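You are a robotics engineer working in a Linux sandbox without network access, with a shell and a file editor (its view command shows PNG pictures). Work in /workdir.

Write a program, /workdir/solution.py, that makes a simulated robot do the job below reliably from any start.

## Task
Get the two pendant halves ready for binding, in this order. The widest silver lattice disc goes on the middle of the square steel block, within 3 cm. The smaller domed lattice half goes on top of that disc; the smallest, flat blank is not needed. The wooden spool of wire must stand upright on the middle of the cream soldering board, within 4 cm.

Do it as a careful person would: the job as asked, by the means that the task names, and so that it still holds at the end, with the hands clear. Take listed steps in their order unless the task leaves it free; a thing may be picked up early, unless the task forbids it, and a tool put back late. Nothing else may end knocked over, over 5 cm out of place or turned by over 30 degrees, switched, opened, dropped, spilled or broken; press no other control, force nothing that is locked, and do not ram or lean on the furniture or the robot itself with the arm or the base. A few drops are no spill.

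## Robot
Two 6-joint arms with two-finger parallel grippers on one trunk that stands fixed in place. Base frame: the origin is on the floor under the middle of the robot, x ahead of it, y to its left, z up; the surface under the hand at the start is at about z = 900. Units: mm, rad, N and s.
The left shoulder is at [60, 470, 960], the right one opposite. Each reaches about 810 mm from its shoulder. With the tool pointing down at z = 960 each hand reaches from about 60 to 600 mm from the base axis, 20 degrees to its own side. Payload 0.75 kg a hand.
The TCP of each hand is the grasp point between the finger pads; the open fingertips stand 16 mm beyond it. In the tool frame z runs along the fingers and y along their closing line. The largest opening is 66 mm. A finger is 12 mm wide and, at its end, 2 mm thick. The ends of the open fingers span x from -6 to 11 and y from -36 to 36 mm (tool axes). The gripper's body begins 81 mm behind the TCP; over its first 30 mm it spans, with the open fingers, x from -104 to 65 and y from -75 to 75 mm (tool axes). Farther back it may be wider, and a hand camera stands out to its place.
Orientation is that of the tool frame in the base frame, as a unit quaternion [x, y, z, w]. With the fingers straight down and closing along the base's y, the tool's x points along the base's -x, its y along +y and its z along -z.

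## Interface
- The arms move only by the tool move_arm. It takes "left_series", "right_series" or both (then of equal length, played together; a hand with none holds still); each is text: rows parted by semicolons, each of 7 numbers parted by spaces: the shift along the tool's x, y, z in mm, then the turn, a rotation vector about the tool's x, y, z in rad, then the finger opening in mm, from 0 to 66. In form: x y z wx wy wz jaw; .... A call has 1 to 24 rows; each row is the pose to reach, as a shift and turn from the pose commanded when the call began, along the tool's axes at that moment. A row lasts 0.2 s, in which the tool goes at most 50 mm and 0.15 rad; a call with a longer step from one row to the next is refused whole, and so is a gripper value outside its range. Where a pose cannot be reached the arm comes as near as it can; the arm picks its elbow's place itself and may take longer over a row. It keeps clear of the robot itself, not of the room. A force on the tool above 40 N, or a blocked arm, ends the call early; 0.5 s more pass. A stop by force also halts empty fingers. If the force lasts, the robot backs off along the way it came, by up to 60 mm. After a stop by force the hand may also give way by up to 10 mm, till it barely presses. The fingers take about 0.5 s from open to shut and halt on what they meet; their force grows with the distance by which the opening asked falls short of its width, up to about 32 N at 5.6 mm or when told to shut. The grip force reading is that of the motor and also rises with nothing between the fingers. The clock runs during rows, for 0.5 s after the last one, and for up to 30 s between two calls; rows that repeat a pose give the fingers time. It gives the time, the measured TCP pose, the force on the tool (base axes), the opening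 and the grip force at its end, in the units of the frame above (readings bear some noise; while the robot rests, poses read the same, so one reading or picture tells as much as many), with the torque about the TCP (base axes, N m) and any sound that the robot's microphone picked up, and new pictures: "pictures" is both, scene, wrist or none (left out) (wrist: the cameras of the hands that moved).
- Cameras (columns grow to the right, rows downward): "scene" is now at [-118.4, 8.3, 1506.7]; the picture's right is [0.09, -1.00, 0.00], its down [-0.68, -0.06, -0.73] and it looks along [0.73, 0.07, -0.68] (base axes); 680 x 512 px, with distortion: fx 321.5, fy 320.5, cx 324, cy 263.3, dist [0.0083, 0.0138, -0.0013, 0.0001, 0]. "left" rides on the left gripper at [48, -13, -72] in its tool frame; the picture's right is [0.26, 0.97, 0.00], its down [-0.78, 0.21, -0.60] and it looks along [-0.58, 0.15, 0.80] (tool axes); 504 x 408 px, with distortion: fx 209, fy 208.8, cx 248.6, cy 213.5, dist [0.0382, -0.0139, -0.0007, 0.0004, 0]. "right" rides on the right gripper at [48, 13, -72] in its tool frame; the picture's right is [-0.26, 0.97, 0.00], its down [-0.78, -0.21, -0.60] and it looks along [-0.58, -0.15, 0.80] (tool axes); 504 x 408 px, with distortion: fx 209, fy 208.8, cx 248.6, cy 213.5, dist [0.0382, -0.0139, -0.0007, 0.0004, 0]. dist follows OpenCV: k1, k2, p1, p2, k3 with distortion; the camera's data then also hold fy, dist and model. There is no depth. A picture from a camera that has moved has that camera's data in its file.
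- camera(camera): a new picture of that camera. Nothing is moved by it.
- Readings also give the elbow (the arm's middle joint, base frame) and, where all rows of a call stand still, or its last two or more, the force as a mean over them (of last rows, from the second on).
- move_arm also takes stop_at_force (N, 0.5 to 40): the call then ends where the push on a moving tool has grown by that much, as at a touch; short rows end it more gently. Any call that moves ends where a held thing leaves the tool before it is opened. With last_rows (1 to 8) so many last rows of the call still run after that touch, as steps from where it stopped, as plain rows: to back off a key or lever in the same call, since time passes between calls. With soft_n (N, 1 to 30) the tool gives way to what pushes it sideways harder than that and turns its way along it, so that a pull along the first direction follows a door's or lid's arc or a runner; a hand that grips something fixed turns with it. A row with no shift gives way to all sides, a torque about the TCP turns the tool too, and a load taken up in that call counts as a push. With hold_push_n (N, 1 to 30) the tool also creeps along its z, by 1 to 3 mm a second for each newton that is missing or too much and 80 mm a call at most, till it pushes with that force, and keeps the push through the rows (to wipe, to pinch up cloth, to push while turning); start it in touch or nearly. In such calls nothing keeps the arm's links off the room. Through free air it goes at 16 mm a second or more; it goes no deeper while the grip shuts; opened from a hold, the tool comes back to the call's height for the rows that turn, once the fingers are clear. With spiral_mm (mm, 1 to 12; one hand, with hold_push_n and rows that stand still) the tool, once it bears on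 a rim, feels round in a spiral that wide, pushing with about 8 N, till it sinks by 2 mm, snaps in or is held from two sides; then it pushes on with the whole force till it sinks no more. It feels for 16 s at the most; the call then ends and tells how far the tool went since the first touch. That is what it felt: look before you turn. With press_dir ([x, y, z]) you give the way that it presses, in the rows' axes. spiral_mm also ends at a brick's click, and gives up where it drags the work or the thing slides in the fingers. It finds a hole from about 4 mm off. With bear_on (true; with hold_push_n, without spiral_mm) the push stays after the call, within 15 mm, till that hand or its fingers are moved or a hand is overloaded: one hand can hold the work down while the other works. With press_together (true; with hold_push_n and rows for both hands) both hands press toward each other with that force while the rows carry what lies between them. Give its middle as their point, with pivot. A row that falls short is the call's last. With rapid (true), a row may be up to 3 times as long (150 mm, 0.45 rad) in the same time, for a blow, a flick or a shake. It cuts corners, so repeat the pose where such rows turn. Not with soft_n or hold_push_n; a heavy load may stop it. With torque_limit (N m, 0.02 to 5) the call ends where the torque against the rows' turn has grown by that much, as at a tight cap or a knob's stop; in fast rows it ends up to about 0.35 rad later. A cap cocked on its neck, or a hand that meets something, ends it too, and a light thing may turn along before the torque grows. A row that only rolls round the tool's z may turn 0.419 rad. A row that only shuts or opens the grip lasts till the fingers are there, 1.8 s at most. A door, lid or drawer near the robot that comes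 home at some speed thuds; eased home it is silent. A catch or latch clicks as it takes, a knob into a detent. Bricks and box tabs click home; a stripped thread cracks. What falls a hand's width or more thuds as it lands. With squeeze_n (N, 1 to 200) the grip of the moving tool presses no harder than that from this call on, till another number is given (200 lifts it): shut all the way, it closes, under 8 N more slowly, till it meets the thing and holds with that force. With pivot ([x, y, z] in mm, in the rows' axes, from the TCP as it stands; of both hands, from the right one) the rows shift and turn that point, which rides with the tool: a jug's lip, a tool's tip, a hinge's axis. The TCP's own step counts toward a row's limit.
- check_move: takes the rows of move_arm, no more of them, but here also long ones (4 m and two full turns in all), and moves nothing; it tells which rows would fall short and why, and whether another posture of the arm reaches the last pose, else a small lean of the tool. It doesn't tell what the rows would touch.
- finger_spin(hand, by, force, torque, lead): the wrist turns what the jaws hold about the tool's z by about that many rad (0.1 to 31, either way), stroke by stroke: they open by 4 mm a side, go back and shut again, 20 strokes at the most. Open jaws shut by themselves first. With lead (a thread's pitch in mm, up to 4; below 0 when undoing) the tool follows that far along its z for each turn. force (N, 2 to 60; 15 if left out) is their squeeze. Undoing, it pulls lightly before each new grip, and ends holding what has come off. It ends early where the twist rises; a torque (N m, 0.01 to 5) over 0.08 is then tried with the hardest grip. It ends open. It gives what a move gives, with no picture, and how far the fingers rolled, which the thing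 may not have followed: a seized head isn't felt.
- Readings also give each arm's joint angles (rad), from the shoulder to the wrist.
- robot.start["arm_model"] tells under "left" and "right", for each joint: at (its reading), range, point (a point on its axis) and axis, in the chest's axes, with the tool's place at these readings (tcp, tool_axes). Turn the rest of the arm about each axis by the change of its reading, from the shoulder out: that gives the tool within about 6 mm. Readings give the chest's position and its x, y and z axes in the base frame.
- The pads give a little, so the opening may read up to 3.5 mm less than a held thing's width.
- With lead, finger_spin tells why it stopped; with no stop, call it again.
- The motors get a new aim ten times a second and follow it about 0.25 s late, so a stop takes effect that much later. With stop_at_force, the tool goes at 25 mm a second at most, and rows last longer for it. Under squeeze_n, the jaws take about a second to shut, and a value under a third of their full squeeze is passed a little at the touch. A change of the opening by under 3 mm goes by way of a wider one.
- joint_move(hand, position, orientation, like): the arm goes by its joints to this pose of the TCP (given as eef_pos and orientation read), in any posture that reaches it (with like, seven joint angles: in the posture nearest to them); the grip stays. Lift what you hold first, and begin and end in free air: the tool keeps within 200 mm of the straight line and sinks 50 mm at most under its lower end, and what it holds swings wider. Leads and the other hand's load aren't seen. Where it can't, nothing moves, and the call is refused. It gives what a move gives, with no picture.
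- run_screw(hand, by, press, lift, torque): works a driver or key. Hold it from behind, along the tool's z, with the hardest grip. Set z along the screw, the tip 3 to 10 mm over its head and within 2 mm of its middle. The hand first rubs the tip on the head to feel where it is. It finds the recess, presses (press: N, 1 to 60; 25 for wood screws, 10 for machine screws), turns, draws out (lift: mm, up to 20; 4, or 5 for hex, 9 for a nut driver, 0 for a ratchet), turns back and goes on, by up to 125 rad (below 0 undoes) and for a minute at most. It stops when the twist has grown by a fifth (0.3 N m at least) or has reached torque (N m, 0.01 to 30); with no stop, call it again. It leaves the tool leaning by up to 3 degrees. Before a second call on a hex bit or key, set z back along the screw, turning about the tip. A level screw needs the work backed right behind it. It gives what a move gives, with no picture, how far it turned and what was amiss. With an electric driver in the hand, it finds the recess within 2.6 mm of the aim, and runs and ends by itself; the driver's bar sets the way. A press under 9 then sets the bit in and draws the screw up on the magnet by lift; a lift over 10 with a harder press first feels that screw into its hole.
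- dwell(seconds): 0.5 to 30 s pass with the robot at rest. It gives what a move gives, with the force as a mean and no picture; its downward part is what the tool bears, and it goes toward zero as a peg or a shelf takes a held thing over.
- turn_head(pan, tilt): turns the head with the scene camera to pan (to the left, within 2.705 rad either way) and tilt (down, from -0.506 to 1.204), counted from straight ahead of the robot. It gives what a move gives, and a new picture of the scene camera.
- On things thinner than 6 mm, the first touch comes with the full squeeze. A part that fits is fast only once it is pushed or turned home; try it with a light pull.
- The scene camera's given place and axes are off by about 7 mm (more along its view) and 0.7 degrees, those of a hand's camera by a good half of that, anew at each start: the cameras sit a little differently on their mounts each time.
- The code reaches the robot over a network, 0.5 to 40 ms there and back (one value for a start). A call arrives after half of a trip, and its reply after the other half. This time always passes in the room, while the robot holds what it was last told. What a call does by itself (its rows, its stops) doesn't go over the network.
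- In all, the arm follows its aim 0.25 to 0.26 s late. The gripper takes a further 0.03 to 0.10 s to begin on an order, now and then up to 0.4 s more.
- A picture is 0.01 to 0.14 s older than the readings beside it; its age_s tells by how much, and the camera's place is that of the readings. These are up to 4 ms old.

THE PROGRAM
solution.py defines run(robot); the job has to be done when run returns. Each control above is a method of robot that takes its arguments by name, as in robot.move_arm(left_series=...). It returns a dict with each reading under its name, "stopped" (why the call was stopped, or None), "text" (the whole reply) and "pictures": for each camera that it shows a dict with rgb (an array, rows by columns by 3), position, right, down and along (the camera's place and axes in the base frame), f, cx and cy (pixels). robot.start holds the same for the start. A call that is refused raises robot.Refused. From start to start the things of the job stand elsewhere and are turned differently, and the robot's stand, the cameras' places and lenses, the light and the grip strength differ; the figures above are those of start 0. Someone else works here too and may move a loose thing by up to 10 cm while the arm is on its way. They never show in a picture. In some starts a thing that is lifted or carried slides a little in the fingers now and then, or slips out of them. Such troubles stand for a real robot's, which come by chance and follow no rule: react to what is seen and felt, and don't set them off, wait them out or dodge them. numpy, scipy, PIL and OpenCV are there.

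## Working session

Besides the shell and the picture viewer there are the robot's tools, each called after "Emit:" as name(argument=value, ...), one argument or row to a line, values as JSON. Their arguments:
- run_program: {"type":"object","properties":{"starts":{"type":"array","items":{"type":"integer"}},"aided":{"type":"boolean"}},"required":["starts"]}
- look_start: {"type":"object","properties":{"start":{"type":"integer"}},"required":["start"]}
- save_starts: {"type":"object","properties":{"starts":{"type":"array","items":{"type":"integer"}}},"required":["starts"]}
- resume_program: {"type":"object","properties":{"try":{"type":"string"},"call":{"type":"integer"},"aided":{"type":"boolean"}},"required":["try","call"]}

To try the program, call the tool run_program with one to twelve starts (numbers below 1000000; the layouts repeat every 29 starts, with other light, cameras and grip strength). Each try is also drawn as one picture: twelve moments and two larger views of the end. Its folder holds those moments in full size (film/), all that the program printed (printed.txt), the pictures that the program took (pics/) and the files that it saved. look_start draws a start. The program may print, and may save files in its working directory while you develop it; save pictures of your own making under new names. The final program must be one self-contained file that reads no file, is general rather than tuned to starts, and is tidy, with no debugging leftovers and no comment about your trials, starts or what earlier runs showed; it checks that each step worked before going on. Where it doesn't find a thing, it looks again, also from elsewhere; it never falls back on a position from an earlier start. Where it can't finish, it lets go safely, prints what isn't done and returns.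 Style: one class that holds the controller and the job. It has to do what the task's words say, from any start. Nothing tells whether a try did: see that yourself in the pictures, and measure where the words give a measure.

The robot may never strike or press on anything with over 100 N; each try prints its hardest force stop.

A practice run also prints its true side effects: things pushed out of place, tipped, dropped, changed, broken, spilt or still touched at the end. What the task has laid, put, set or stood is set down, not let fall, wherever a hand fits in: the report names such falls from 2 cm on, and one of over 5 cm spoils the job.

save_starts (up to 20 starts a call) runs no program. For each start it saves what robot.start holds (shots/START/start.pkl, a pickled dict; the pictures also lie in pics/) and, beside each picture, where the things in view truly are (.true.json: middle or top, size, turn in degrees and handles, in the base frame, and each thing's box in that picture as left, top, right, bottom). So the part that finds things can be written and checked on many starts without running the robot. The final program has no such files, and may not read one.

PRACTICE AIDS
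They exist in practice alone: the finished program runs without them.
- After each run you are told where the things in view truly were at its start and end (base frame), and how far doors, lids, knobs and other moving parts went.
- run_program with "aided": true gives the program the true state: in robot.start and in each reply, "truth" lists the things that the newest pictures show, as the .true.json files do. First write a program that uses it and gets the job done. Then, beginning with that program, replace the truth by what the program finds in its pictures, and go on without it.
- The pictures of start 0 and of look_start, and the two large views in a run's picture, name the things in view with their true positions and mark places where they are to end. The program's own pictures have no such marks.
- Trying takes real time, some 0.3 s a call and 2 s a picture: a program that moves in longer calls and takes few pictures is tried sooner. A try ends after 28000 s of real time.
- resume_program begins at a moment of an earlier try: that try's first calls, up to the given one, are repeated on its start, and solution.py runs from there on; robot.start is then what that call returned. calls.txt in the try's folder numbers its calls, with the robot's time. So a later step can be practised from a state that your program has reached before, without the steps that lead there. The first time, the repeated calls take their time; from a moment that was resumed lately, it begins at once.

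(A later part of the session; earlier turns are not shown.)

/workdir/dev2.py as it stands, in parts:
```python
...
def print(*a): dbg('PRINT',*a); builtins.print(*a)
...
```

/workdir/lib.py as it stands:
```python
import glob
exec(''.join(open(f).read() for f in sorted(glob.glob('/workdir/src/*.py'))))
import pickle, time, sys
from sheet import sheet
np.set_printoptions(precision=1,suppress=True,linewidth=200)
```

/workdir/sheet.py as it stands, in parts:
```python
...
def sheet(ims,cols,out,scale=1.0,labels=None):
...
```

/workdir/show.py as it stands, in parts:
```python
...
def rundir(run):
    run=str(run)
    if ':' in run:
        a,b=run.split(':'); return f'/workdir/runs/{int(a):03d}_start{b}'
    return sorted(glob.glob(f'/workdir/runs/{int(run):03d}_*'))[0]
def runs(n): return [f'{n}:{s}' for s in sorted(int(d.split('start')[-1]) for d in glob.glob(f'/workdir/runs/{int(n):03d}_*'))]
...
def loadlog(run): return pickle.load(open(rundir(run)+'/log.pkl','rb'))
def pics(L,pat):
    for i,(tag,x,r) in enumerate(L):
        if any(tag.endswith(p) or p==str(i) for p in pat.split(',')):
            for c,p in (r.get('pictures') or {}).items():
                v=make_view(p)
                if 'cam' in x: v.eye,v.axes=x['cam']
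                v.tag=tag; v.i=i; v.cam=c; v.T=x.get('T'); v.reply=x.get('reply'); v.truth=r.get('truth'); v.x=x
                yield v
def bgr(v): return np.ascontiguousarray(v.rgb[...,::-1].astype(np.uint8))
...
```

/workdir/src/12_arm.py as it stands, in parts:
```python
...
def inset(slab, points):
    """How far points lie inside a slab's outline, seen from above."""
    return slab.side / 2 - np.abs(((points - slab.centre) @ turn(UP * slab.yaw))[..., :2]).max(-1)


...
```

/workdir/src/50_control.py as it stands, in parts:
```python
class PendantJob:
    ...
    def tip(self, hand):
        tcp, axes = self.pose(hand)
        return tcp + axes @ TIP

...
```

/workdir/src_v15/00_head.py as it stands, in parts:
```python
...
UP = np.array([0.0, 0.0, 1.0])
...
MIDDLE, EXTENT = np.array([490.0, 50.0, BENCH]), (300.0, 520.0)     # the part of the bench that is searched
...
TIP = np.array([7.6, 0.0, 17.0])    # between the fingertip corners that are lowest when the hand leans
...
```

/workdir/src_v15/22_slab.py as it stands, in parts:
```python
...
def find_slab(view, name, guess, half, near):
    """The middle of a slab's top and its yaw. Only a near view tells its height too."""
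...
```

Emit:
run_program(
  starts=[125,138,142,130,131,146,120,122,127,134],
  aided=true,
)

```text
start 125: the program ran to its end; ended at 644 s after 390 calls; force stops 0; side effects: wire spool tipped; picture: runs/022_start125/film.png
truly, at the start (base frame, mm): part-formed pendant half middle [277.0, 260.0, 902.0], turned -154.0 degrees; steel bench block top [514.0, 196.0, 920.0], turned 42.0 degrees; finished pendant half middle [262.0, 197.0, 904.0], turned 7.0 degrees; binding wire spool middle [560.0, -57.0, 925.0], turned 171.0 degrees; soldering board top [305.0, -136.0, 914.0], turned -102.0 degrees; soldering board middle [305.0, -136.0, 907.0], turned -100.0 degrees; steel bench block middle [514.0, 196.0, 910.0], turned 48.0 degrees; medium doming die middle [560.0, 370.0, 926.0], turned -90.0 degrees; silver ring middle [498.0, -213.0, 906.0], turned -90.0 degrees; silver ring middle [490.0, -237.0, 906.0], turned -90.0 degrees; silver ring middle [522.0, -213.0, 906.0], turned -90.0 degrees; parts dish middle [510.0, -230.0, 909.0], turned -90.0 degrees; silver ring middle [510.0, -251.0, 906.0], turned -90.0 degrees; silver ring middle [530.0, -236.0, 906.0], turned -90.0 degrees; hand file middle [585.0, -225.0, 911.0], turned -86.0 degrees; medium ball punch middle [560.0, 566.0, 955.0], turned -90.0 degrees
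truly, at the end (base frame, mm): part-formed pendant half middle [277.0, 260.0, 902.0], turned -154.0 degrees; steel bench block top [511.0, 198.0, 920.0], turned 40.0 degrees; finished pendant half middle [262.0, 197.0, 904.0], turned 7.0 degrees; binding wire spool middle [516.0, 110.0, 916.0], turned -106.0 degrees; soldering board top [305.0, -136.0, 914.0], turned -102.0 degrees; nail brush middle [512.0, -700.0, 917.0], turned -90.0 degrees; slim ball punch middle [560.0, 722.0, 951.0], turned -90.0 degrees; smaller ball punch middle [560.0, 670.0, 952.0], turned -90.0 degrees; smallest ball punch middle [560.0, 774.0, 950.0], turned -90.0 degrees; small ball punch middle [560.0, 618.0, 953.0], turned -90.0 degrees; gas knob middle [515.0, -460.0, 1056.0], turned to 0.0 degrees (shut 0.0, open 90.0); punch rack middle [560.0, 670.0, 920.0], turned -90.0 degrees; medium ball punch middle [560.0, 566.0, 955.0], turned -90.0 degrees; spark button middle [506.0, -434.0, 1025.0], slid to -0.0 (shut 0.0, open 5.0); butane torch middle [521.0, -476.0, 972.0], turned -70.0 degrees
truly, parts that move: gas knob turns from 0 (shut) to 90 (open) degrees: 0 at the start, 0 to 0 on the way, 0 at the end; spark button slides from 0 (shut) to 5 (open) mm: -0 at the start, -0 to -0 on the way, -0 at the end; chain-nose pliers handle turns from 0 (shut) to 28 (open) degrees: 0 at the start, 0 to 0 on the way, 0 at the end
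dropped at [ 395. -101.  900.]
Trouble: no hand can take the spool from [ 710. -198.] to its place.
Trouble: looking for the spool at [ 499. -219.] showed nothing.
Trouble: looking for the spool at [ 475. -199.] showed nothing.
Trouble: looking for the spool at [ 688. -294.] showed nothing.
Trouble: looking for the spool at [ 706. -292.] showed nothing.
Trouble: the fingers did not get down around the spool.
Trouble: the fingers did not get down around the spool.
Trouble: the fingers did not get down around the spool.
Trouble: the fingers did not get down around the spool.
Trouble: the fingers did not get down around the spool.
Trouble: the fingers did not get down around the spool.
Trouble: the fingers did not get down around the spool.
Trouble: the fingers did not get down around the spool.
Trouble: the fingers did not get down around the spool.
Trouble: the fingers did not get down around the spool.
Trouble: the fingers did not get down around the spool.
Trouble: the fingers did not get down around the spool.
Trouble: the fingers did not get down around the spool.
Trouble: the fingers did not get down around the spool.
Trouble: the fingers did not get down around the spool.
Trouble: the fingers did not get down around the spool.
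Trouble: the fingers did not get down around the spool.
Trouble: the fingers did not get down around the spool.
Not done: placing the spool

start 138: the program ran to its end; ended at 405 s after 129 calls; force stops 0; side effects: wire spool tipped; picture: runs/022_start138/film.png
truly, at the start (base frame, mm): part-formed pendant half middle [451.0, 202.0, 902.0], turned 8.0 degrees; steel bench block top [606.0, 137.0, 920.0], turned -9.0 degrees; finished pendant half middle [310.0, 96.0, 904.0], turned 4.0 degrees; binding wire spool middle [594.0, -2.0, 925.0], turned 33.0 degrees; soldering board top [380.0, -243.0, 914.0], turned 46.0 degrees; soldering board middle [380.0, -243.0, 907.0], turned 48.0 degrees; steel bench block middle [606.0, 137.0, 910.0], turned -3.0 degrees; silver ring middle [593.0, -299.0, 906.0], turned -90.0 degrees; silver ring middle [585.0, -323.0, 906.0], turned -90.0 degrees; medium doming die middle [610.0, 320.0, 926.0], turned -90.0 degrees
truly, at the end (base frame, mm): part-formed pendant half middle [451.0, 202.0, 902.0], turned 8.0 degrees; steel bench block top [606.0, 137.0, 920.0], turned -9.0 degrees; finished pendant half middle [310.0, 96.0, 904.0], turned 4.0 degrees; binding wire spool middle [845.0, -72.0, 917.0], turned -159.0 degrees; soldering board top [380.0, -243.0, 914.0], turned 46.0 degrees; nail brush middle [562.0, -750.0, 917.0], turned -90.0 degrees; smallest ball punch middle [610.0, 724.0, 950.0], turned -90.0 degrees; slim ball punch middle [610.0, 672.0, 951.0], turned -90.0 degrees; gas knob middle [610.0, -546.0, 1056.0], turned to 0.0 degrees (shut 0.0, open 90.0); smaller ball punch middle [610.0, 620.0, 952.0], turned -90.0 degrees
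truly, parts that move: gas knob turns from 0 (shut) to 90 (open) degrees: 0 at the start, 0 to 0 on the way, 0 at the end; spark button slides from 0 (shut) to 5 (open) mm: -0 at the start, -0 to -0 on the way, -0 at the end; chain-nose pliers handle turns from 0 (shut) to 28 (open) degrees: 0 at the start, 0 to 0 on the way, 0 at the end
dropped at [ 392. -239.  911.]
Trouble: looking for the spool at [ 283. -205.] showed nothing.
Trouble: looking for the spool at [ 700. -304.] showed nothing.
Trouble: no hand can take the spool from [ 716. -214.] to its place.
Trouble: looking for the spool at [ 712. -312.] showed nothing.
Trouble: looking for the spool at [ 311. -173.] showed nothing.
Trouble: looking for the spool at [ 325. -149.] showed nothing.
Trouble: looking for the spool at [ 293. -185.] showed nothing.
Trouble: looking for the spool at [ 337. -141.] showed nothing.
Trouble: looking for the spool at [ 634. -308.] showed nothing.
Trouble: looking for the spool at [ 361. -145.] showed nothing.
Trouble: looking for the spool at [ 700. -220.] showed nothing.
Trouble: looking for the spool at [ 718. -226.] showed nothing.
Trouble: looking for the spool at [ 418. -191.] showed nothing.
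Trouble: looking for the spool at [ 325. -289.] showed nothing.
Trouble: looking for the spool at [ 704. -302.] showed nothing.
Trouble: looking for the spool at [ 370. -158.] showed nothing.
Trouble: no hand can take the spool from [ 738. -216.] to its place.
Trouble: looking for the spool at [ 305. -179.] showed nothing.
Trouble: looking for the spool at [ 325. -155.] showed nothing.
Trouble: looking for the spool at [ 273. -207.] showed nothing.
Trouble: looking for the spool at [ 273. -213.] showed nothing.
Trouble: no hand can take the spool from [ 734. -214.] to its place.
Trouble: looking for the spool at [ 632. -320.] showed nothing.
Not done: placing the spool

start 142: the program ran to its end; ended at 208 s after 137 calls; force stops 0; side effects: none; picture: runs/022_start142/film.png
truly, at the start (base frame, mm): part-formed pendant half middle [385.0, 296.0, 902.0], turned 103.0 degrees; steel bench block top [536.0, 179.0, 920.0], turned -56.0 degrees; finished pendant half middle [332.0, 99.0, 904.0], turned 53.0 degrees; binding wire spool middle [605.0, -66.0, 925.0], turned -41.0 degrees; soldering board top [301.0, -183.0, 914.0], turned -82.0 degrees; soldering board middle [301.0, -183.0, 907.0], turned -80.0 degrees; steel bench block middle [536.0, 179.0, 910.0], turned -50.0 degrees; silver ring middle [478.0, -263.0, 906.0], turned -90.0 degrees; silver ring middle [470.0, -287.0, 906.0], turned -90.0 degrees; medium doming die middle [560.0, 320.0, 926.0], turned -90.0 degrees; silver ring middle [502.0, -263.0, 906.0], turned -90.0 degrees; parts dish middle [490.0, -280.0, 909.0], turned -90.0 degrees; silver ring middle [510.0, -286.0, 906.0], turned -90.0 degrees; hand file middle [565.0, -275.0, 911.0], turned -86.0 degrees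; pendant blank middle [500.0, -390.0, 901.0], turned -90.0 degrees; medium ball punch middle [560.0, 516.0, 955.0], turned -90.0 degrees
truly, at the end (base frame, mm): part-formed pendant half middle [385.0, 296.0, 902.0], turned 103.0 degrees; steel bench block top [536.0, 179.0, 920.0], turned -56.0 degrees; finished pendant half middle [332.0, 99.0, 904.0], turned 53.0 degrees; binding wire spool middle [306.0, -180.0, 939.0], turned -82.0 degrees; soldering board top [301.0, -183.0, 914.0], turned -82.0 degrees; gas knob middle [495.0, -510.0, 1056.0], turned to 0.0 degrees (shut 0.0, open 90.0); nail brush middle [512.0, -750.0, 917.0], turned -90.0 degrees; spark button middle [486.0, -484.0, 1025.0], slid to -0.0 (shut 0.0, open 5.0); smallest ball punch middle [560.0, 724.0, 950.0], turned -90.0 degrees; slim ball punch middle [560.0, 672.0, 951.0], turned -90.0 degrees; butane torch middle [501.0, -526.0, 972.0], turned -70.0 degrees; smaller ball punch middle [560.0, 620.0, 952.0], turned -90.0 degrees; small ball punch middle [560.0, 568.0, 953.0], turned -90.0 degrees; punch rack middle [560.0, 620.0, 920.0], turned -90.0 degrees; medium ball punch middle [560.0, 516.0, 955.0], turned -90.0 degrees
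truly, parts that move: gas knob turns from 0 (shut) to 90 (open) degrees: 0 at the start, 0 to 0 on the way, 0 at the end; spark button slides from 0 (shut) to 5 (open) mm: -0 at the start, -0 to -0 on the way, -0 at the end; chain-nose pliers handle turns from 0 (shut) to 28 (open) degrees: 0 at the start, 0 to 0 on the way, 0 at the end
dropped at [ 372. -161.  910.]
The spool is 7 mm from the middle of the board.
The job is done.

start 130: the program ran to its end; ended at 414 s after 151 calls; force stops 0; side effects: wire spool tipped; picture: runs/022_start130/film.png
truly, at the start (base frame, mm): part-formed pendant half middle [377.0, 261.0, 902.0], turned 94.0 degrees; steel bench block top [564.0, 154.0, 920.0], turned 52.0 degrees; finished pendant half middle [329.0, 98.0, 904.0], turned 117.0 degrees; binding wire spool middle [653.0, 47.0, 925.0], turned -167.0 degrees; soldering board top [364.0, -38.0, 914.0], turned -6.0 degrees; soldering board middle [364.0, -38.0, 907.0], turned -4.0 degrees; silver ring middle [543.0, -198.0, 906.0], turned -90.0 degrees; silver ring middle [535.0, -222.0, 906.0], turned -90.0 degrees; parts dish middle [555.0, -215.0, 909.0], turned -90.0 degrees; silver ring middle [567.0, -198.0, 906.0], turned -90.0 degrees; steel bench block middle [564.0, 154.0, 910.0], turned 58.0 degrees; silver ring middle [555.0, -236.0, 906.0], turned -90.0 degrees; silver ring middle [575.0, -221.0, 906.0], turned -90.0 degrees; hand file middle [630.0, -210.0, 911.0], turned -86.0 degrees; medium doming die middle [560.0, 420.0, 926.0], turned -90.0 degrees; pendant blank middle [565.0, -325.0, 901.0], turned -90.0 degrees
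truly, at the end (base frame, mm): part-formed pendant half middle [377.0, 261.0, 902.0], turned 94.0 degrees; steel bench block top [564.0, 154.0, 920.0], turned 52.0 degrees; finished pendant half middle [329.0, 98.0, 904.0], turned 117.0 degrees; binding wire spool middle [474.0, -35.0, 925.0], turned 15.0 degrees; soldering board top [364.0, -38.0, 914.0], turned -6.0 degrees; nail brush middle [512.0, -650.0, 917.0], turned -90.0 degrees; smaller ball punch middle [560.0, 720.0, 952.0], turned -90.0 degrees; small ball punch middle [560.0, 668.0, 953.0], turned -90.0 degrees; slim ball punch middle [560.0, 772.0, 951.0], turned -90.0 degrees; medium ball punch middle [560.0, 616.0, 955.0], turned -90.0 degrees; smallest ball punch middle [560.0, 824.0, 950.0], turned -90.0 degrees; punch rack middle [560.0, 720.0, 920.0], turned -90.0 degrees; gas knob middle [560.0, -445.0, 1056.0], turned to 0.0 degrees (shut 0.0, open 90.0)
truly, parts that move: gas knob turns from 0 (shut) to 90 (open) degrees: 0 at the start, 0 to 0 on the way, 0 at the end; spark button slides from 0 (shut) to 5 (open) mm: -0 at the start, -0 to -0 on the way, -0 at the end; chain-nose pliers handle turns from 0 (shut) to 28 (open) degrees: 0 at the start, 0 to 0 on the way, 0 at the end; sweeps drawer slides from 0 (shut) to 260 (open) mm: 0 at the start, 0 to 0 on the way, 0 at the end
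Trouble: looking for the spool at [648.  38.] showed nothing.
dropped at [403. -43. 918.]
Trouble: looking for the spool at [463. -32.] showed nothing.
Trouble: looking for the spool at [451. -46.] showed nothing.
Trouble: the spool stands otherwise than it seemed from afar.
Trouble: looking for the spool at [464. -34.] showed nothing.
Trouble: no hand can take the spool from [ 686. -142.] to its place.
Trouble: the spool lies otherwise than it seemed from afar.
Trouble: looking for the spool at [450.  -7.] showed nothing.
Trouble: the spool lies otherwise than it seemed from afar.
Trouble: looking for the spool at [446. -43.] showed nothing.
Trouble: looking for the spool at [ 576. -190.] showed nothing.
Trouble: looking for the spool at [ 692. -234.] showed nothing.
Trouble: looking for the spool at [ 505. -168.] showed nothing.
Trouble: the spool lies otherwise than it seemed from afar.
Trouble: looking for the spool at [447. -51.] showed nothing.
Trouble: looking for the spool at [405. -73.] showed nothing.
Trouble: looking for the spool at [412. -24.] showed nothing.
Trouble: no hand can take the spool from [ 698. -146.] to its place.
Trouble: looking for the spool at [ 584. -190.] showed nothing.
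Trouble: looking for the spool at [440. -41.] showed nothing.
Trouble: looking for the spool at [435. -44.] showed nothing.
Trouble: no hand can take the spool from [ 702. -148.] to its place.
Trouble: looking for the spool at [ 690. -234.] showed nothing.
Not done: placing the spool

start 131: the program ran to its end; ended at 381 s after 268 calls; force stops 0; side effects: none; picture: runs/022_start131/film.png
truly, at the start (base frame, mm): part-formed pendant half middle [439.0, 279.0, 902.0], turned -126.0 degrees; steel bench block top [545.0, 157.0, 920.0], turned -47.0 degrees; finished pendant half middle [406.0, 69.0, 904.0], turned 99.0 degrees; binding wire spool middle [548.0, 25.0, 925.0], turned 34.0 degrees; soldering board top [345.0, -55.0, 914.0], turned -173.0 degrees; soldering board middle [345.0, -55.0, 907.0], turned -171.0 degrees; steel bench block middle [545.0, 157.0, 910.0], turned -41.0 degrees; medium doming die middle [610.0, 320.0, 926.0], turned -90.0 degrees; silver ring middle [550.0, -263.0, 906.0], turned -90.0 degrees; silver ring middle [542.0, -287.0, 906.0], turned -90.0 degrees; silver ring middle [574.0, -263.0, 906.0], turned -90.0 degrees; parts dish middle [562.0, -280.0, 909.0], turned -90.0 degrees; silver ring middle [562.0, -301.0, 906.0], turned -90.0 degrees; silver ring middle [582.0, -287.0, 906.0], turned -90.0 degrees; hand file middle [637.0, -275.0, 911.0], turned -86.0 degrees
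truly, at the end (base frame, mm): part-formed pendant half middle [439.0, 279.0, 902.0], turned -126.0 degrees; steel bench block top [545.0, 157.0, 920.0], turned -47.0 degrees; finished pendant half middle [406.0, 69.0, 904.0], turned 99.0 degrees; binding wire spool middle [348.0, -49.0, 939.0], turned 47.0 degrees; soldering board top [345.0, -55.0, 914.0], turned -173.0 degrees; nail brush middle [562.0, -750.0, 917.0], turned -90.0 degrees; gas knob middle [567.0, -510.0, 1056.0], turned to 0.0 degrees (shut 0.0, open 90.0); smallest ball punch middle [610.0, 724.0, 950.0], turned -90.0 degrees; slim ball punch middle [610.0, 672.0, 951.0], turned -90.0 degrees; smaller ball punch middle [610.0, 620.0, 952.0], turned -90.0 degrees; butane torch middle [573.0, -526.0, 972.0], turned -70.0 degrees; small ball punch middle [610.0, 568.0, 953.0], turned -90.0 degrees; punch rack middle [610.0, 620.0, 920.0], turned -90.0 degrees
truly, parts that move: gas knob turns from 0 (shut) to 90 (open) degrees: 0 at the start, 0 to 0 on the way, 0 at the end; spark button slides from 0 (shut) to 5 (open) mm: -0 at the start, -0 to -0 on the way, -0 at the end; chain-nose pliers handle turns from 0 (shut) to 28 (open) degrees: 0 at the start, 0 to 0 on the way, 0 at the end
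dropped at [414. -39. 922.]
Trouble: stopped in row 14 (right hand): the held thing left the tool; the commanded pose is now the measured one.
Trouble: looking for the spool at [ 460. -300.] showed nothing.
The spool is 7 mm from the middle of the board.
The job is done.

start 146: the program ran to its end; ended at 204 s after 129 calls; force stops 0; side effects: none; picture: runs/022_start146/film.png
truly, at the start (base frame, mm): part-formed pendant half middle [295.0, 302.0, 902.0], turned -1.0 degrees; steel bench block top [486.0, 123.0, 920.0], turned -176.0 degrees; finished pendant half middle [317.0, 102.0, 904.0], turned 85.0 degrees; binding wire spool middle [585.0, 31.0, 925.0], turned -178.0 degrees; soldering board top [371.0, -62.0, 914.0], turned -38.0 degrees; soldering board middle [371.0, -62.0, 907.0], turned -36.0 degrees; steel bench block middle [486.0, 123.0, 910.0], turned -170.0 degrees; medium doming die middle [560.0, 320.0, 926.0], turned -90.0 degrees; silver ring middle [474.0, -287.0, 906.0], turned -90.0 degrees; parts dish middle [494.0, -280.0, 909.0], turned -90.0 degrees; hand file middle [569.0, -275.0, 911.0], turned -86.0 degrees; medium ball punch middle [560.0, 516.0, 955.0], turned -90.0 degrees; pendant blank middle [504.0, -390.0, 901.0], turned -90.0 degrees
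truly, at the end (base frame, mm): part-formed pendant half middle [295.0, 302.0, 902.0], turned -1.0 degrees; steel bench block top [486.0, 123.0, 920.0], turned -176.0 degrees; finished pendant half middle [317.0, 102.0, 904.0], turned 85.0 degrees; binding wire spool middle [372.0, -61.0, 939.0], turned -147.0 degrees; soldering board top [371.0, -62.0, 914.0], turned -38.0 degrees; nail brush middle [512.0, -750.0, 917.0], turned -90.0 degrees; gas knob middle [499.0, -510.0, 1056.0], turned to 0.0 degrees (shut 0.0, open 90.0); spark button middle [490.0, -484.0, 1025.0], slid to -0.0 (shut 0.0, open 5.0); smallest ball punch middle [560.0, 724.0, 950.0], turned -90.0 degrees; slim ball punch middle [560.0, 672.0, 951.0], turned -90.0 degrees; butane torch middle [505.0, -526.0, 972.0], turned -70.0 degrees; smaller ball punch middle [560.0, 620.0, 952.0], turned -90.0 degrees; small ball punch middle [560.0, 568.0, 953.0], turned -90.0 degrees; punch rack middle [560.0, 620.0, 920.0], turned -90.0 degrees; medium ball punch middle [560.0, 516.0, 955.0], turned -90.0 degrees
truly, parts that move: gas knob turns from 0 (shut) to 90 (open) degrees: 0 at the start, 0 to 0 on the way, 0 at the end; spark button slides from 0 (shut) to 5 (open) mm: -0 at the start, -0 to -0 on the way, -0 at the end; chain-nose pliers handle turns from 0 (shut) to 28 (open) degrees: 0 at the start, 0 to 0 on the way, 0 at the end
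dropped at [511. -10. 909.]
The spool is 2 mm from the middle of the board.
The job is done.

start 120: the program ran to its end; ended at 91 s after 51 calls; force stops 0; side effects: none; picture: runs/022_start120/film.png
truly, at the start (base frame, mm): part-formed pendant half middle [377.0, 209.0, 902.0], turned -39.0 degrees; steel bench block top [512.0, 194.0, 920.0], turned -139.0 degrees; finished pendant half middle [280.0, 58.0, 904.0], turned -30.0 degrees; binding wire spool middle [611.0, -61.0, 925.0], turned 179.0 degrees; soldering board top [332.0, -167.0, 914.0], turned -2.0 degrees; soldering board middle [332.0, -167.0, 907.0], turned 0.0 degrees; steel bench block middle [512.0, 194.0, 910.0], turned -133.0 degrees; medium doming die middle [560.0, 320.0, 926.0], turned -90.0 degrees; silver ring middle [543.0, -295.0, 906.0], turned -90.0 degrees; silver ring middle [535.0, -319.0, 906.0], turned -90.0 degrees; silver ring middle [567.0, -295.0, 906.0], turned -90.0 degrees; parts dish middle [555.0, -312.0, 909.0], turned -90.0 degrees; silver ring middle [555.0, -333.0, 906.0], turned -90.0 degrees; silver ring middle [575.0, -319.0, 906.0], turned -90.0 degrees; hand file middle [630.0, -307.0, 911.0], turned -86.0 degrees; medium ball punch middle [560.0, 516.0, 955.0], turned -90.0 degrees
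truly, at the end (base frame, mm): part-formed pendant half middle [377.0, 209.0, 902.0], turned -39.0 degrees; steel bench block top [512.0, 194.0, 920.0], turned -139.0 degrees; finished pendant half middle [280.0, 58.0, 904.0], turned -30.0 degrees; binding wire spool middle [333.0, -163.0, 939.0], turned 168.0 degrees; soldering board top [332.0, -167.0, 914.0], turned -2.0 degrees; nail brush middle [512.0, -750.0, 917.0], turned -90.0 degrees; gas knob middle [560.0, -542.0, 1056.0], turned to 0.0 degrees (shut 0.0, open 90.0); smallest ball punch middle [560.0, 724.0, 950.0], turned -90.0 degrees; slim ball punch middle [560.0, 672.0, 951.0], turned -90.0 degrees; spark button middle [551.0, -517.0, 1025.0], slid to -0.0 (shut 0.0, open 5.0); smaller ball punch middle [560.0, 620.0, 952.0], turned -90.0 degrees; butane torch middle [566.0, -558.0, 972.0], turned -70.0 degrees; small ball punch middle [560.0, 568.0, 953.0], turned -90.0 degrees; punch rack middle [560.0, 620.0, 920.0], turned -90.0 degrees; medium ball punch middle [560.0, 516.0, 955.0], turned -90.0 degrees
truly, parts that move: gas knob turns from 0 (shut) to 90 (open) degrees: 0 at the start, 0 to 0 on the way, 0 at the end; spark button slides from 0 (shut) to 5 (open) mm: -0 at the start, -0 to -0 on the way, -0 at the end; chain-nose pliers handle turns from 0 (shut) to 28 (open) degrees: 0 at the start, 0 to 0 on the way, 0 at the end; sweeps drawer slides from 0 (shut) to 260 (open) mm: 0 at the start, 0 to 0 on the way, 0 at the end
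dropped at [ 448. -120.  908.]
The spool is 4 mm from the middle of the board.
The job is done.

start 122: the program ran to its end; ended at 166 s after 117 calls; force stops 0; side effects: none; picture: runs/022_start122/film.png
truly, at the start (base frame, mm): part-formed pendant half middle [393.0, 434.0, 902.0], turned 49.0 degrees; steel bench block top [603.0, 154.0, 920.0], turned -59.0 degrees; finished pendant half middle [282.0, 272.0, 904.0], turned 78.0 degrees; binding wire spool middle [485.0, 166.0, 925.0], turned -71.0 degrees; soldering board top [323.0, 1.0, 914.0], turned 59.0 degrees; gas knob middle [560.0, -371.0, 1056.0], turned to 0.0 degrees (shut 0.0, open 90.0); spark button middle [551.0, -345.0, 1025.0], slid to -0.0 (shut 0.0, open 5.0); butane torch middle [566.0, -387.0, 972.0], turned -70.0 degrees; medium doming die middle [560.0, 370.0, 926.0], turned -90.0 degrees; medium ball punch middle [560.0, 566.0, 955.0], turned -90.0 degrees; nail brush middle [512.0, -700.0, 917.0], turned -90.0 degrees; soldering board middle [323.0, 1.0, 907.0], turned 61.0 degrees; pendant blank middle [565.0, -251.0, 901.0], turned -90.0 degrees; steel bench block middle [603.0, 154.0, 910.0], turned -53.0 degrees; burnt ring middle [660.0, -391.0, 902.0], turned -60.0 degrees
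truly, at the end (base frame, mm): part-formed pendant half middle [393.0, 434.0, 902.0], turned 49.0 degrees; steel bench block top [603.0, 154.0, 920.0], turned -59.0 degrees; finished pendant half middle [282.0, 272.0, 904.0], turned 78.0 degrees; binding wire spool middle [324.0, 10.0, 939.0], turned -78.0 degrees; soldering board top [323.0, 1.0, 914.0], turned 59.0 degrees; nail brush middle [512.0, -700.0, 917.0], turned -90.0 degrees; slim ball punch middle [560.0, 722.0, 951.0], turned -90.0 degrees; smaller ball punch middle [560.0, 670.0, 952.0], turned -90.0 degrees; smallest ball punch middle [560.0, 774.0, 950.0], turned -90.0 degrees; small ball punch middle [560.0, 618.0, 953.0], turned -90.0 degrees; punch rack middle [560.0, 670.0, 920.0], turned -90.0 degrees; medium ball punch middle [560.0, 566.0, 955.0], turned -90.0 degrees
truly, parts that move: gas knob turns from 0 (shut) to 90 (open) degrees: 0 at the start, 0 to 0 on the way, 0 at the end; spark button slides from 0 (shut) to 5 (open) mm: -0 at the start, -0 to -0 on the way, -0 at the end; chain-nose pliers handle turns from 0 (shut) to 28 (open) degrees: 0 at the start, 0 to 0 on the way, 0 at the end
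dropped at [327. -10. 917.]
The spool is 9 mm from the middle of the board.
The job is done.

start 127: the program ran to its end; ended at 106 s after 68 calls; force stops 0; side effects: none; picture: runs/022_start127/film.png
truly, at the start (base frame, mm): part-formed pendant half middle [334.0, 307.0, 902.0], turned 35.0 degrees; steel bench block top [524.0, 147.0, 920.0], turned 142.0 degrees; finished pendant half middle [267.0, 103.0, 904.0], turned -45.0 degrees; binding wire spool middle [659.0, 144.0, 925.0], turned 0.0 degrees; soldering board top [316.0, -109.0, 914.0], turned -133.0 degrees; gas knob middle [560.0, -464.0, 1056.0], turned to 0.0 degrees (shut 0.0, open 90.0); spark button middle [551.0, -438.0, 1025.0], slid to -0.0 (shut 0.0, open 5.0); steel bench block middle [524.0, 147.0, 910.0], turned 148.0 degrees; butane torch middle [566.0, -480.0, 972.0], turned -70.0 degrees; medium doming die middle [560.0, 320.0, 926.0], turned -90.0 degrees; soldering board middle [316.0, -109.0, 907.0], turned -131.0 degrees; pendant blank middle [565.0, -344.0, 901.0], turned -90.0 degrees; silver ring middle [535.0, -241.0, 906.0], turned -90.0 degrees; silver ring middle [555.0, -255.0, 906.0], turned -90.0 degrees; nail brush middle [512.0, -750.0, 917.0], turned -90.0 degrees; parts dish middle [555.0, -234.0, 909.0], turned -90.0 degrees
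truly, at the end (base frame, mm): part-formed pendant half middle [334.0, 307.0, 902.0], turned 35.0 degrees; steel bench block top [524.0, 147.0, 920.0], turned 142.0 degrees; finished pendant half middle [267.0, 103.0, 904.0], turned -45.0 degrees; binding wire spool middle [319.0, -101.0, 939.0], turned -54.0 degrees; soldering board top [316.0, -109.0, 914.0], turned -133.0 degrees; nail brush middle [512.0, -750.0, 917.0], turned -90.0 degrees; smallest ball punch middle [560.0, 724.0, 950.0], turned -90.0 degrees; slim ball punch middle [560.0, 672.0, 951.0], turned -90.0 degrees; smaller ball punch middle [560.0, 620.0, 952.0], turned -90.0 degrees; small ball punch middle [560.0, 568.0, 953.0], turned -90.0 degrees; punch rack middle [560.0, 620.0, 920.0], turned -90.0 degrees; gas knob middle [560.0, -464.0, 1056.0], turned to 0.0 degrees (shut 0.0, open 90.0); medium ball punch middle [560.0, 516.0, 955.0], turned -90.0 degrees; spark button middle [551.0, -438.0, 1025.0], slid to -0.0 (shut 0.0, open 5.0)
truly, parts that move: gas knob turns from 0 (shut) to 90 (open) degrees: 0 at the start, 0 to 0 on the way, 0 at the end; spark button slides from 0 (shut) to 5 (open) mm: -0 at the start, -0 to -0 on the way, -0 at the end; chain-nose pliers handle turns from 0 (shut) to 28 (open) degrees: 0 at the start, 0 to 0 on the way, 0 at the end
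dropped at [474.   4. 905.]
The spool is 8 mm from the middle of the board.
The job is done.

start 134: the program ran to its end; ended at 220 s after 154 calls; force stops 0; side effects: none; picture: runs/022_start134/film.png
truly, at the start (base frame, mm): part-formed pendant half middle [411.0, 43.0, 902.0], turned -28.0 degrees; steel bench block top [574.0, 145.0, 920.0], turned 145.0 degrees; finished pendant half middle [343.0, 33.0, 904.0], turned 70.0 degrees; binding wire spool middle [537.0, -53.0, 925.0], turned 113.0 degrees; soldering board top [369.0, -197.0, 914.0], turned -148.0 degrees; soldering board middle [369.0, -197.0, 907.0], turned -146.0 degrees; steel bench block middle [574.0, 145.0, 910.0], turned 151.0 degrees; medium doming die middle [560.0, 270.0, 926.0], turned -90.0 degrees; silver ring middle [543.0, -343.0, 906.0], turned -90.0 degrees; silver ring middle [535.0, -367.0, 906.0], turned -90.0 degrees; silver ring middle [567.0, -343.0, 906.0], turned -90.0 degrees; parts dish middle [555.0, -360.0, 909.0], turned -90.0 degrees
truly, at the end (base frame, mm): part-formed pendant half middle [411.0, 43.0, 902.0], turned -28.0 degrees; steel bench block top [574.0, 145.0, 920.0], turned 145.0 degrees; finished pendant half middle [343.0, 33.0, 904.0], turned 70.0 degrees; binding wire spool middle [370.0, -185.0, 939.0], turned -29.0 degrees; soldering board top [369.0, -197.0, 914.0], turned -148.0 degrees; nail brush middle [512.0, -800.0, 917.0], turned -90.0 degrees; gas knob middle [560.0, -590.0, 1056.0], turned to 0.0 degrees (shut 0.0, open 90.0); spark button middle [551.0, -565.0, 1025.0], slid to -0.0 (shut 0.0, open 5.0); smallest ball punch middle [560.0, 674.0, 950.0], turned -90.0 degrees; slim ball punch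 middle [560.0, 622.0, 951.0], turned -90.0 degrees; butane torch middle [566.0, -606.0, 972.0], turned -70.0 degrees; smaller ball punch middle [560.0, 570.0, 952.0], turned -90.0 degrees; punch rack middle [560.0, 570.0, 920.0], turned -90.0 degrees; small ball punch middle [560.0, 518.0, 953.0], turned -90.0 degrees
truly, parts that move: gas knob turns from 0 (shut) to 90 (open) degrees: 0 at the start, 0 to 0 on the way, 0 at the end; spark button slides from 0 (shut) to 5 (open) mm: -0 at the start, -0 to -0 on the way, -0 at the end; chain-nose pliers handle turns from 0 (shut) to 28 (open) degrees: 0 at the start, 0 to 0 on the way, 0 at the end
dropped at [ 462. -128.  896.]
The spool is 12 mm from the middle of the board.
The job is done.
```

```bash
cd /workdir && cat > q2.py <<'E'
from show import *
for n in range(8,23):
  for r in runs(n):
    try: L=loadlog.__wrapped__(r) if 'left the tool' in open(rundir(r)+'/printed.txt').read() else None
    except Exception as e: continue
    if not L: continue
    for i,(tag,x,rep) in enumerate(L):
        if rep.get('stopped') and 'left the tool' in rep['stopped']:
            h='left' if 'left_series' in x['kw'] else 'right'
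            prev=[q for q in L[:i] if h+'_finger_gap' in q[2]][-1][2]
            if prev[h+'_finger_gap']>35: continue
            R=Rotation.from_quat(rep[h+'_orientation']).as_matrix(); tip=np.array(rep[h+'_eef_pos'])+R@TIP
            v=[v for v in pics(L,'survey') if v.i<i][-1]; b=find_slab(v,'board',MIDDLE+14*UP,EXTENT,False)
            nxt=[q[0] for q in L[i:] if 'surround' in q[0]][:1]
            print(r,i,tag.split(':')[1],tip.round(),'lean %.2f'%np.arccos(-R[2,2]),'inset %.0f'%inset(b,tip),'gap',rep[h+'_finger_gap'],'LYING' if not nxt or 'lying' in nxt[0] else 'stood')
ims=[]
for r in ['22:125','22:130']:
    L=loadlog(r); V=[v for v in pics(L,'look_down_on')]
    ims+=[bgr(V[k])[:300] for k in ((-1,) if r=='22:125' else (2,))]
sheet(ims,2,'v/a.png',1.0)
E
python3 q2.py
```

```text
9:1 84 carry/reach/follow [589.  20. 951.] lean 0.64 inset -124 gap 0.0 LYING
9:3 28 survey/park/follow [316. 210. 926.] lean 0.45 inset -211 gap 0.8 stood
10:8 105 hover/reach/follow [298. -43. 942.] lean 0.57 inset 56 gap 0.0 stood
10:11 84 sink/nudge [334. 118. 932.] lean 0.95 inset -108 gap 0.0 LYING
13:13 108 set_down/sink/nudge [501. 146. 920.] lean 0.47 inset -158 gap 5.5 stood
15:4 155 let_down/sink/nudge [413.  92. 905.] lean 0.92 inset -189 gap 0.0 stood
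15:4 274 set_down/sink/nudge [323.  51. 913.] lean 0.79 inset -148 gap 15.9 LYING
16:4 155 set_down/sink/nudge [320.  46. 912.] lean 0.73 inset -143 gap 11.1 stood
17:117 85 carry/reach/follow [589.  17. 965.] lean 0.87 inset -111 gap 0.0 stood
17:123 120 sight_goal/carry/follow [456. -74. 980.] lean 0.93 inset -6 gap 0.0 LYING
19:128 18 let_down/sink/nudge [435. 154. 902.] lean 0.86 inset -246 gap 0.0 stood
19:129 86 sight_goal/carry/follow [436. -97. 969.] lean 0.62 inset -19 gap 0.0 stood
19:132 102 sight_goal/carry/follow [494. -17. 967.] lean 0.91 inset -25 gap 0.0 stood
20:137 94 sight_goal/carry/follow [472.  49. 957.] lean 0.71 inset -77 gap 0.0 stood
20:142 118 sight_goal/carry/follow [ 375. -144.  970.] lean 0.76 inset 6 gap 8.8 LYING
20:142 119 recover/set_jaw [ 374. -144.  970.] lean 0.76 inset 7 gap 0.0 LYING
20:146 99 sight_goal/carry/follow [472.   8. 982.] lean 0.86 inset -45 gap 0.0 LYING
20:146 121 carry/reach/follow [505.  -9. 934.] lean 0.95 inset -50 gap 0.0 LYING
21:131 116 carry/reach/follow [ 404. -262.  928.] lean 0.95 inset -138 gap 0.0 LYING
21:131 268 sight_goal/carry/follow [ 371. -208.  955.] lean 0.61 inset -78 gap 0.0 stood
22:131 39 carry/follow [ 486. -136.  927.] lean 0.51 inset -34 gap 0.0 LYING
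```

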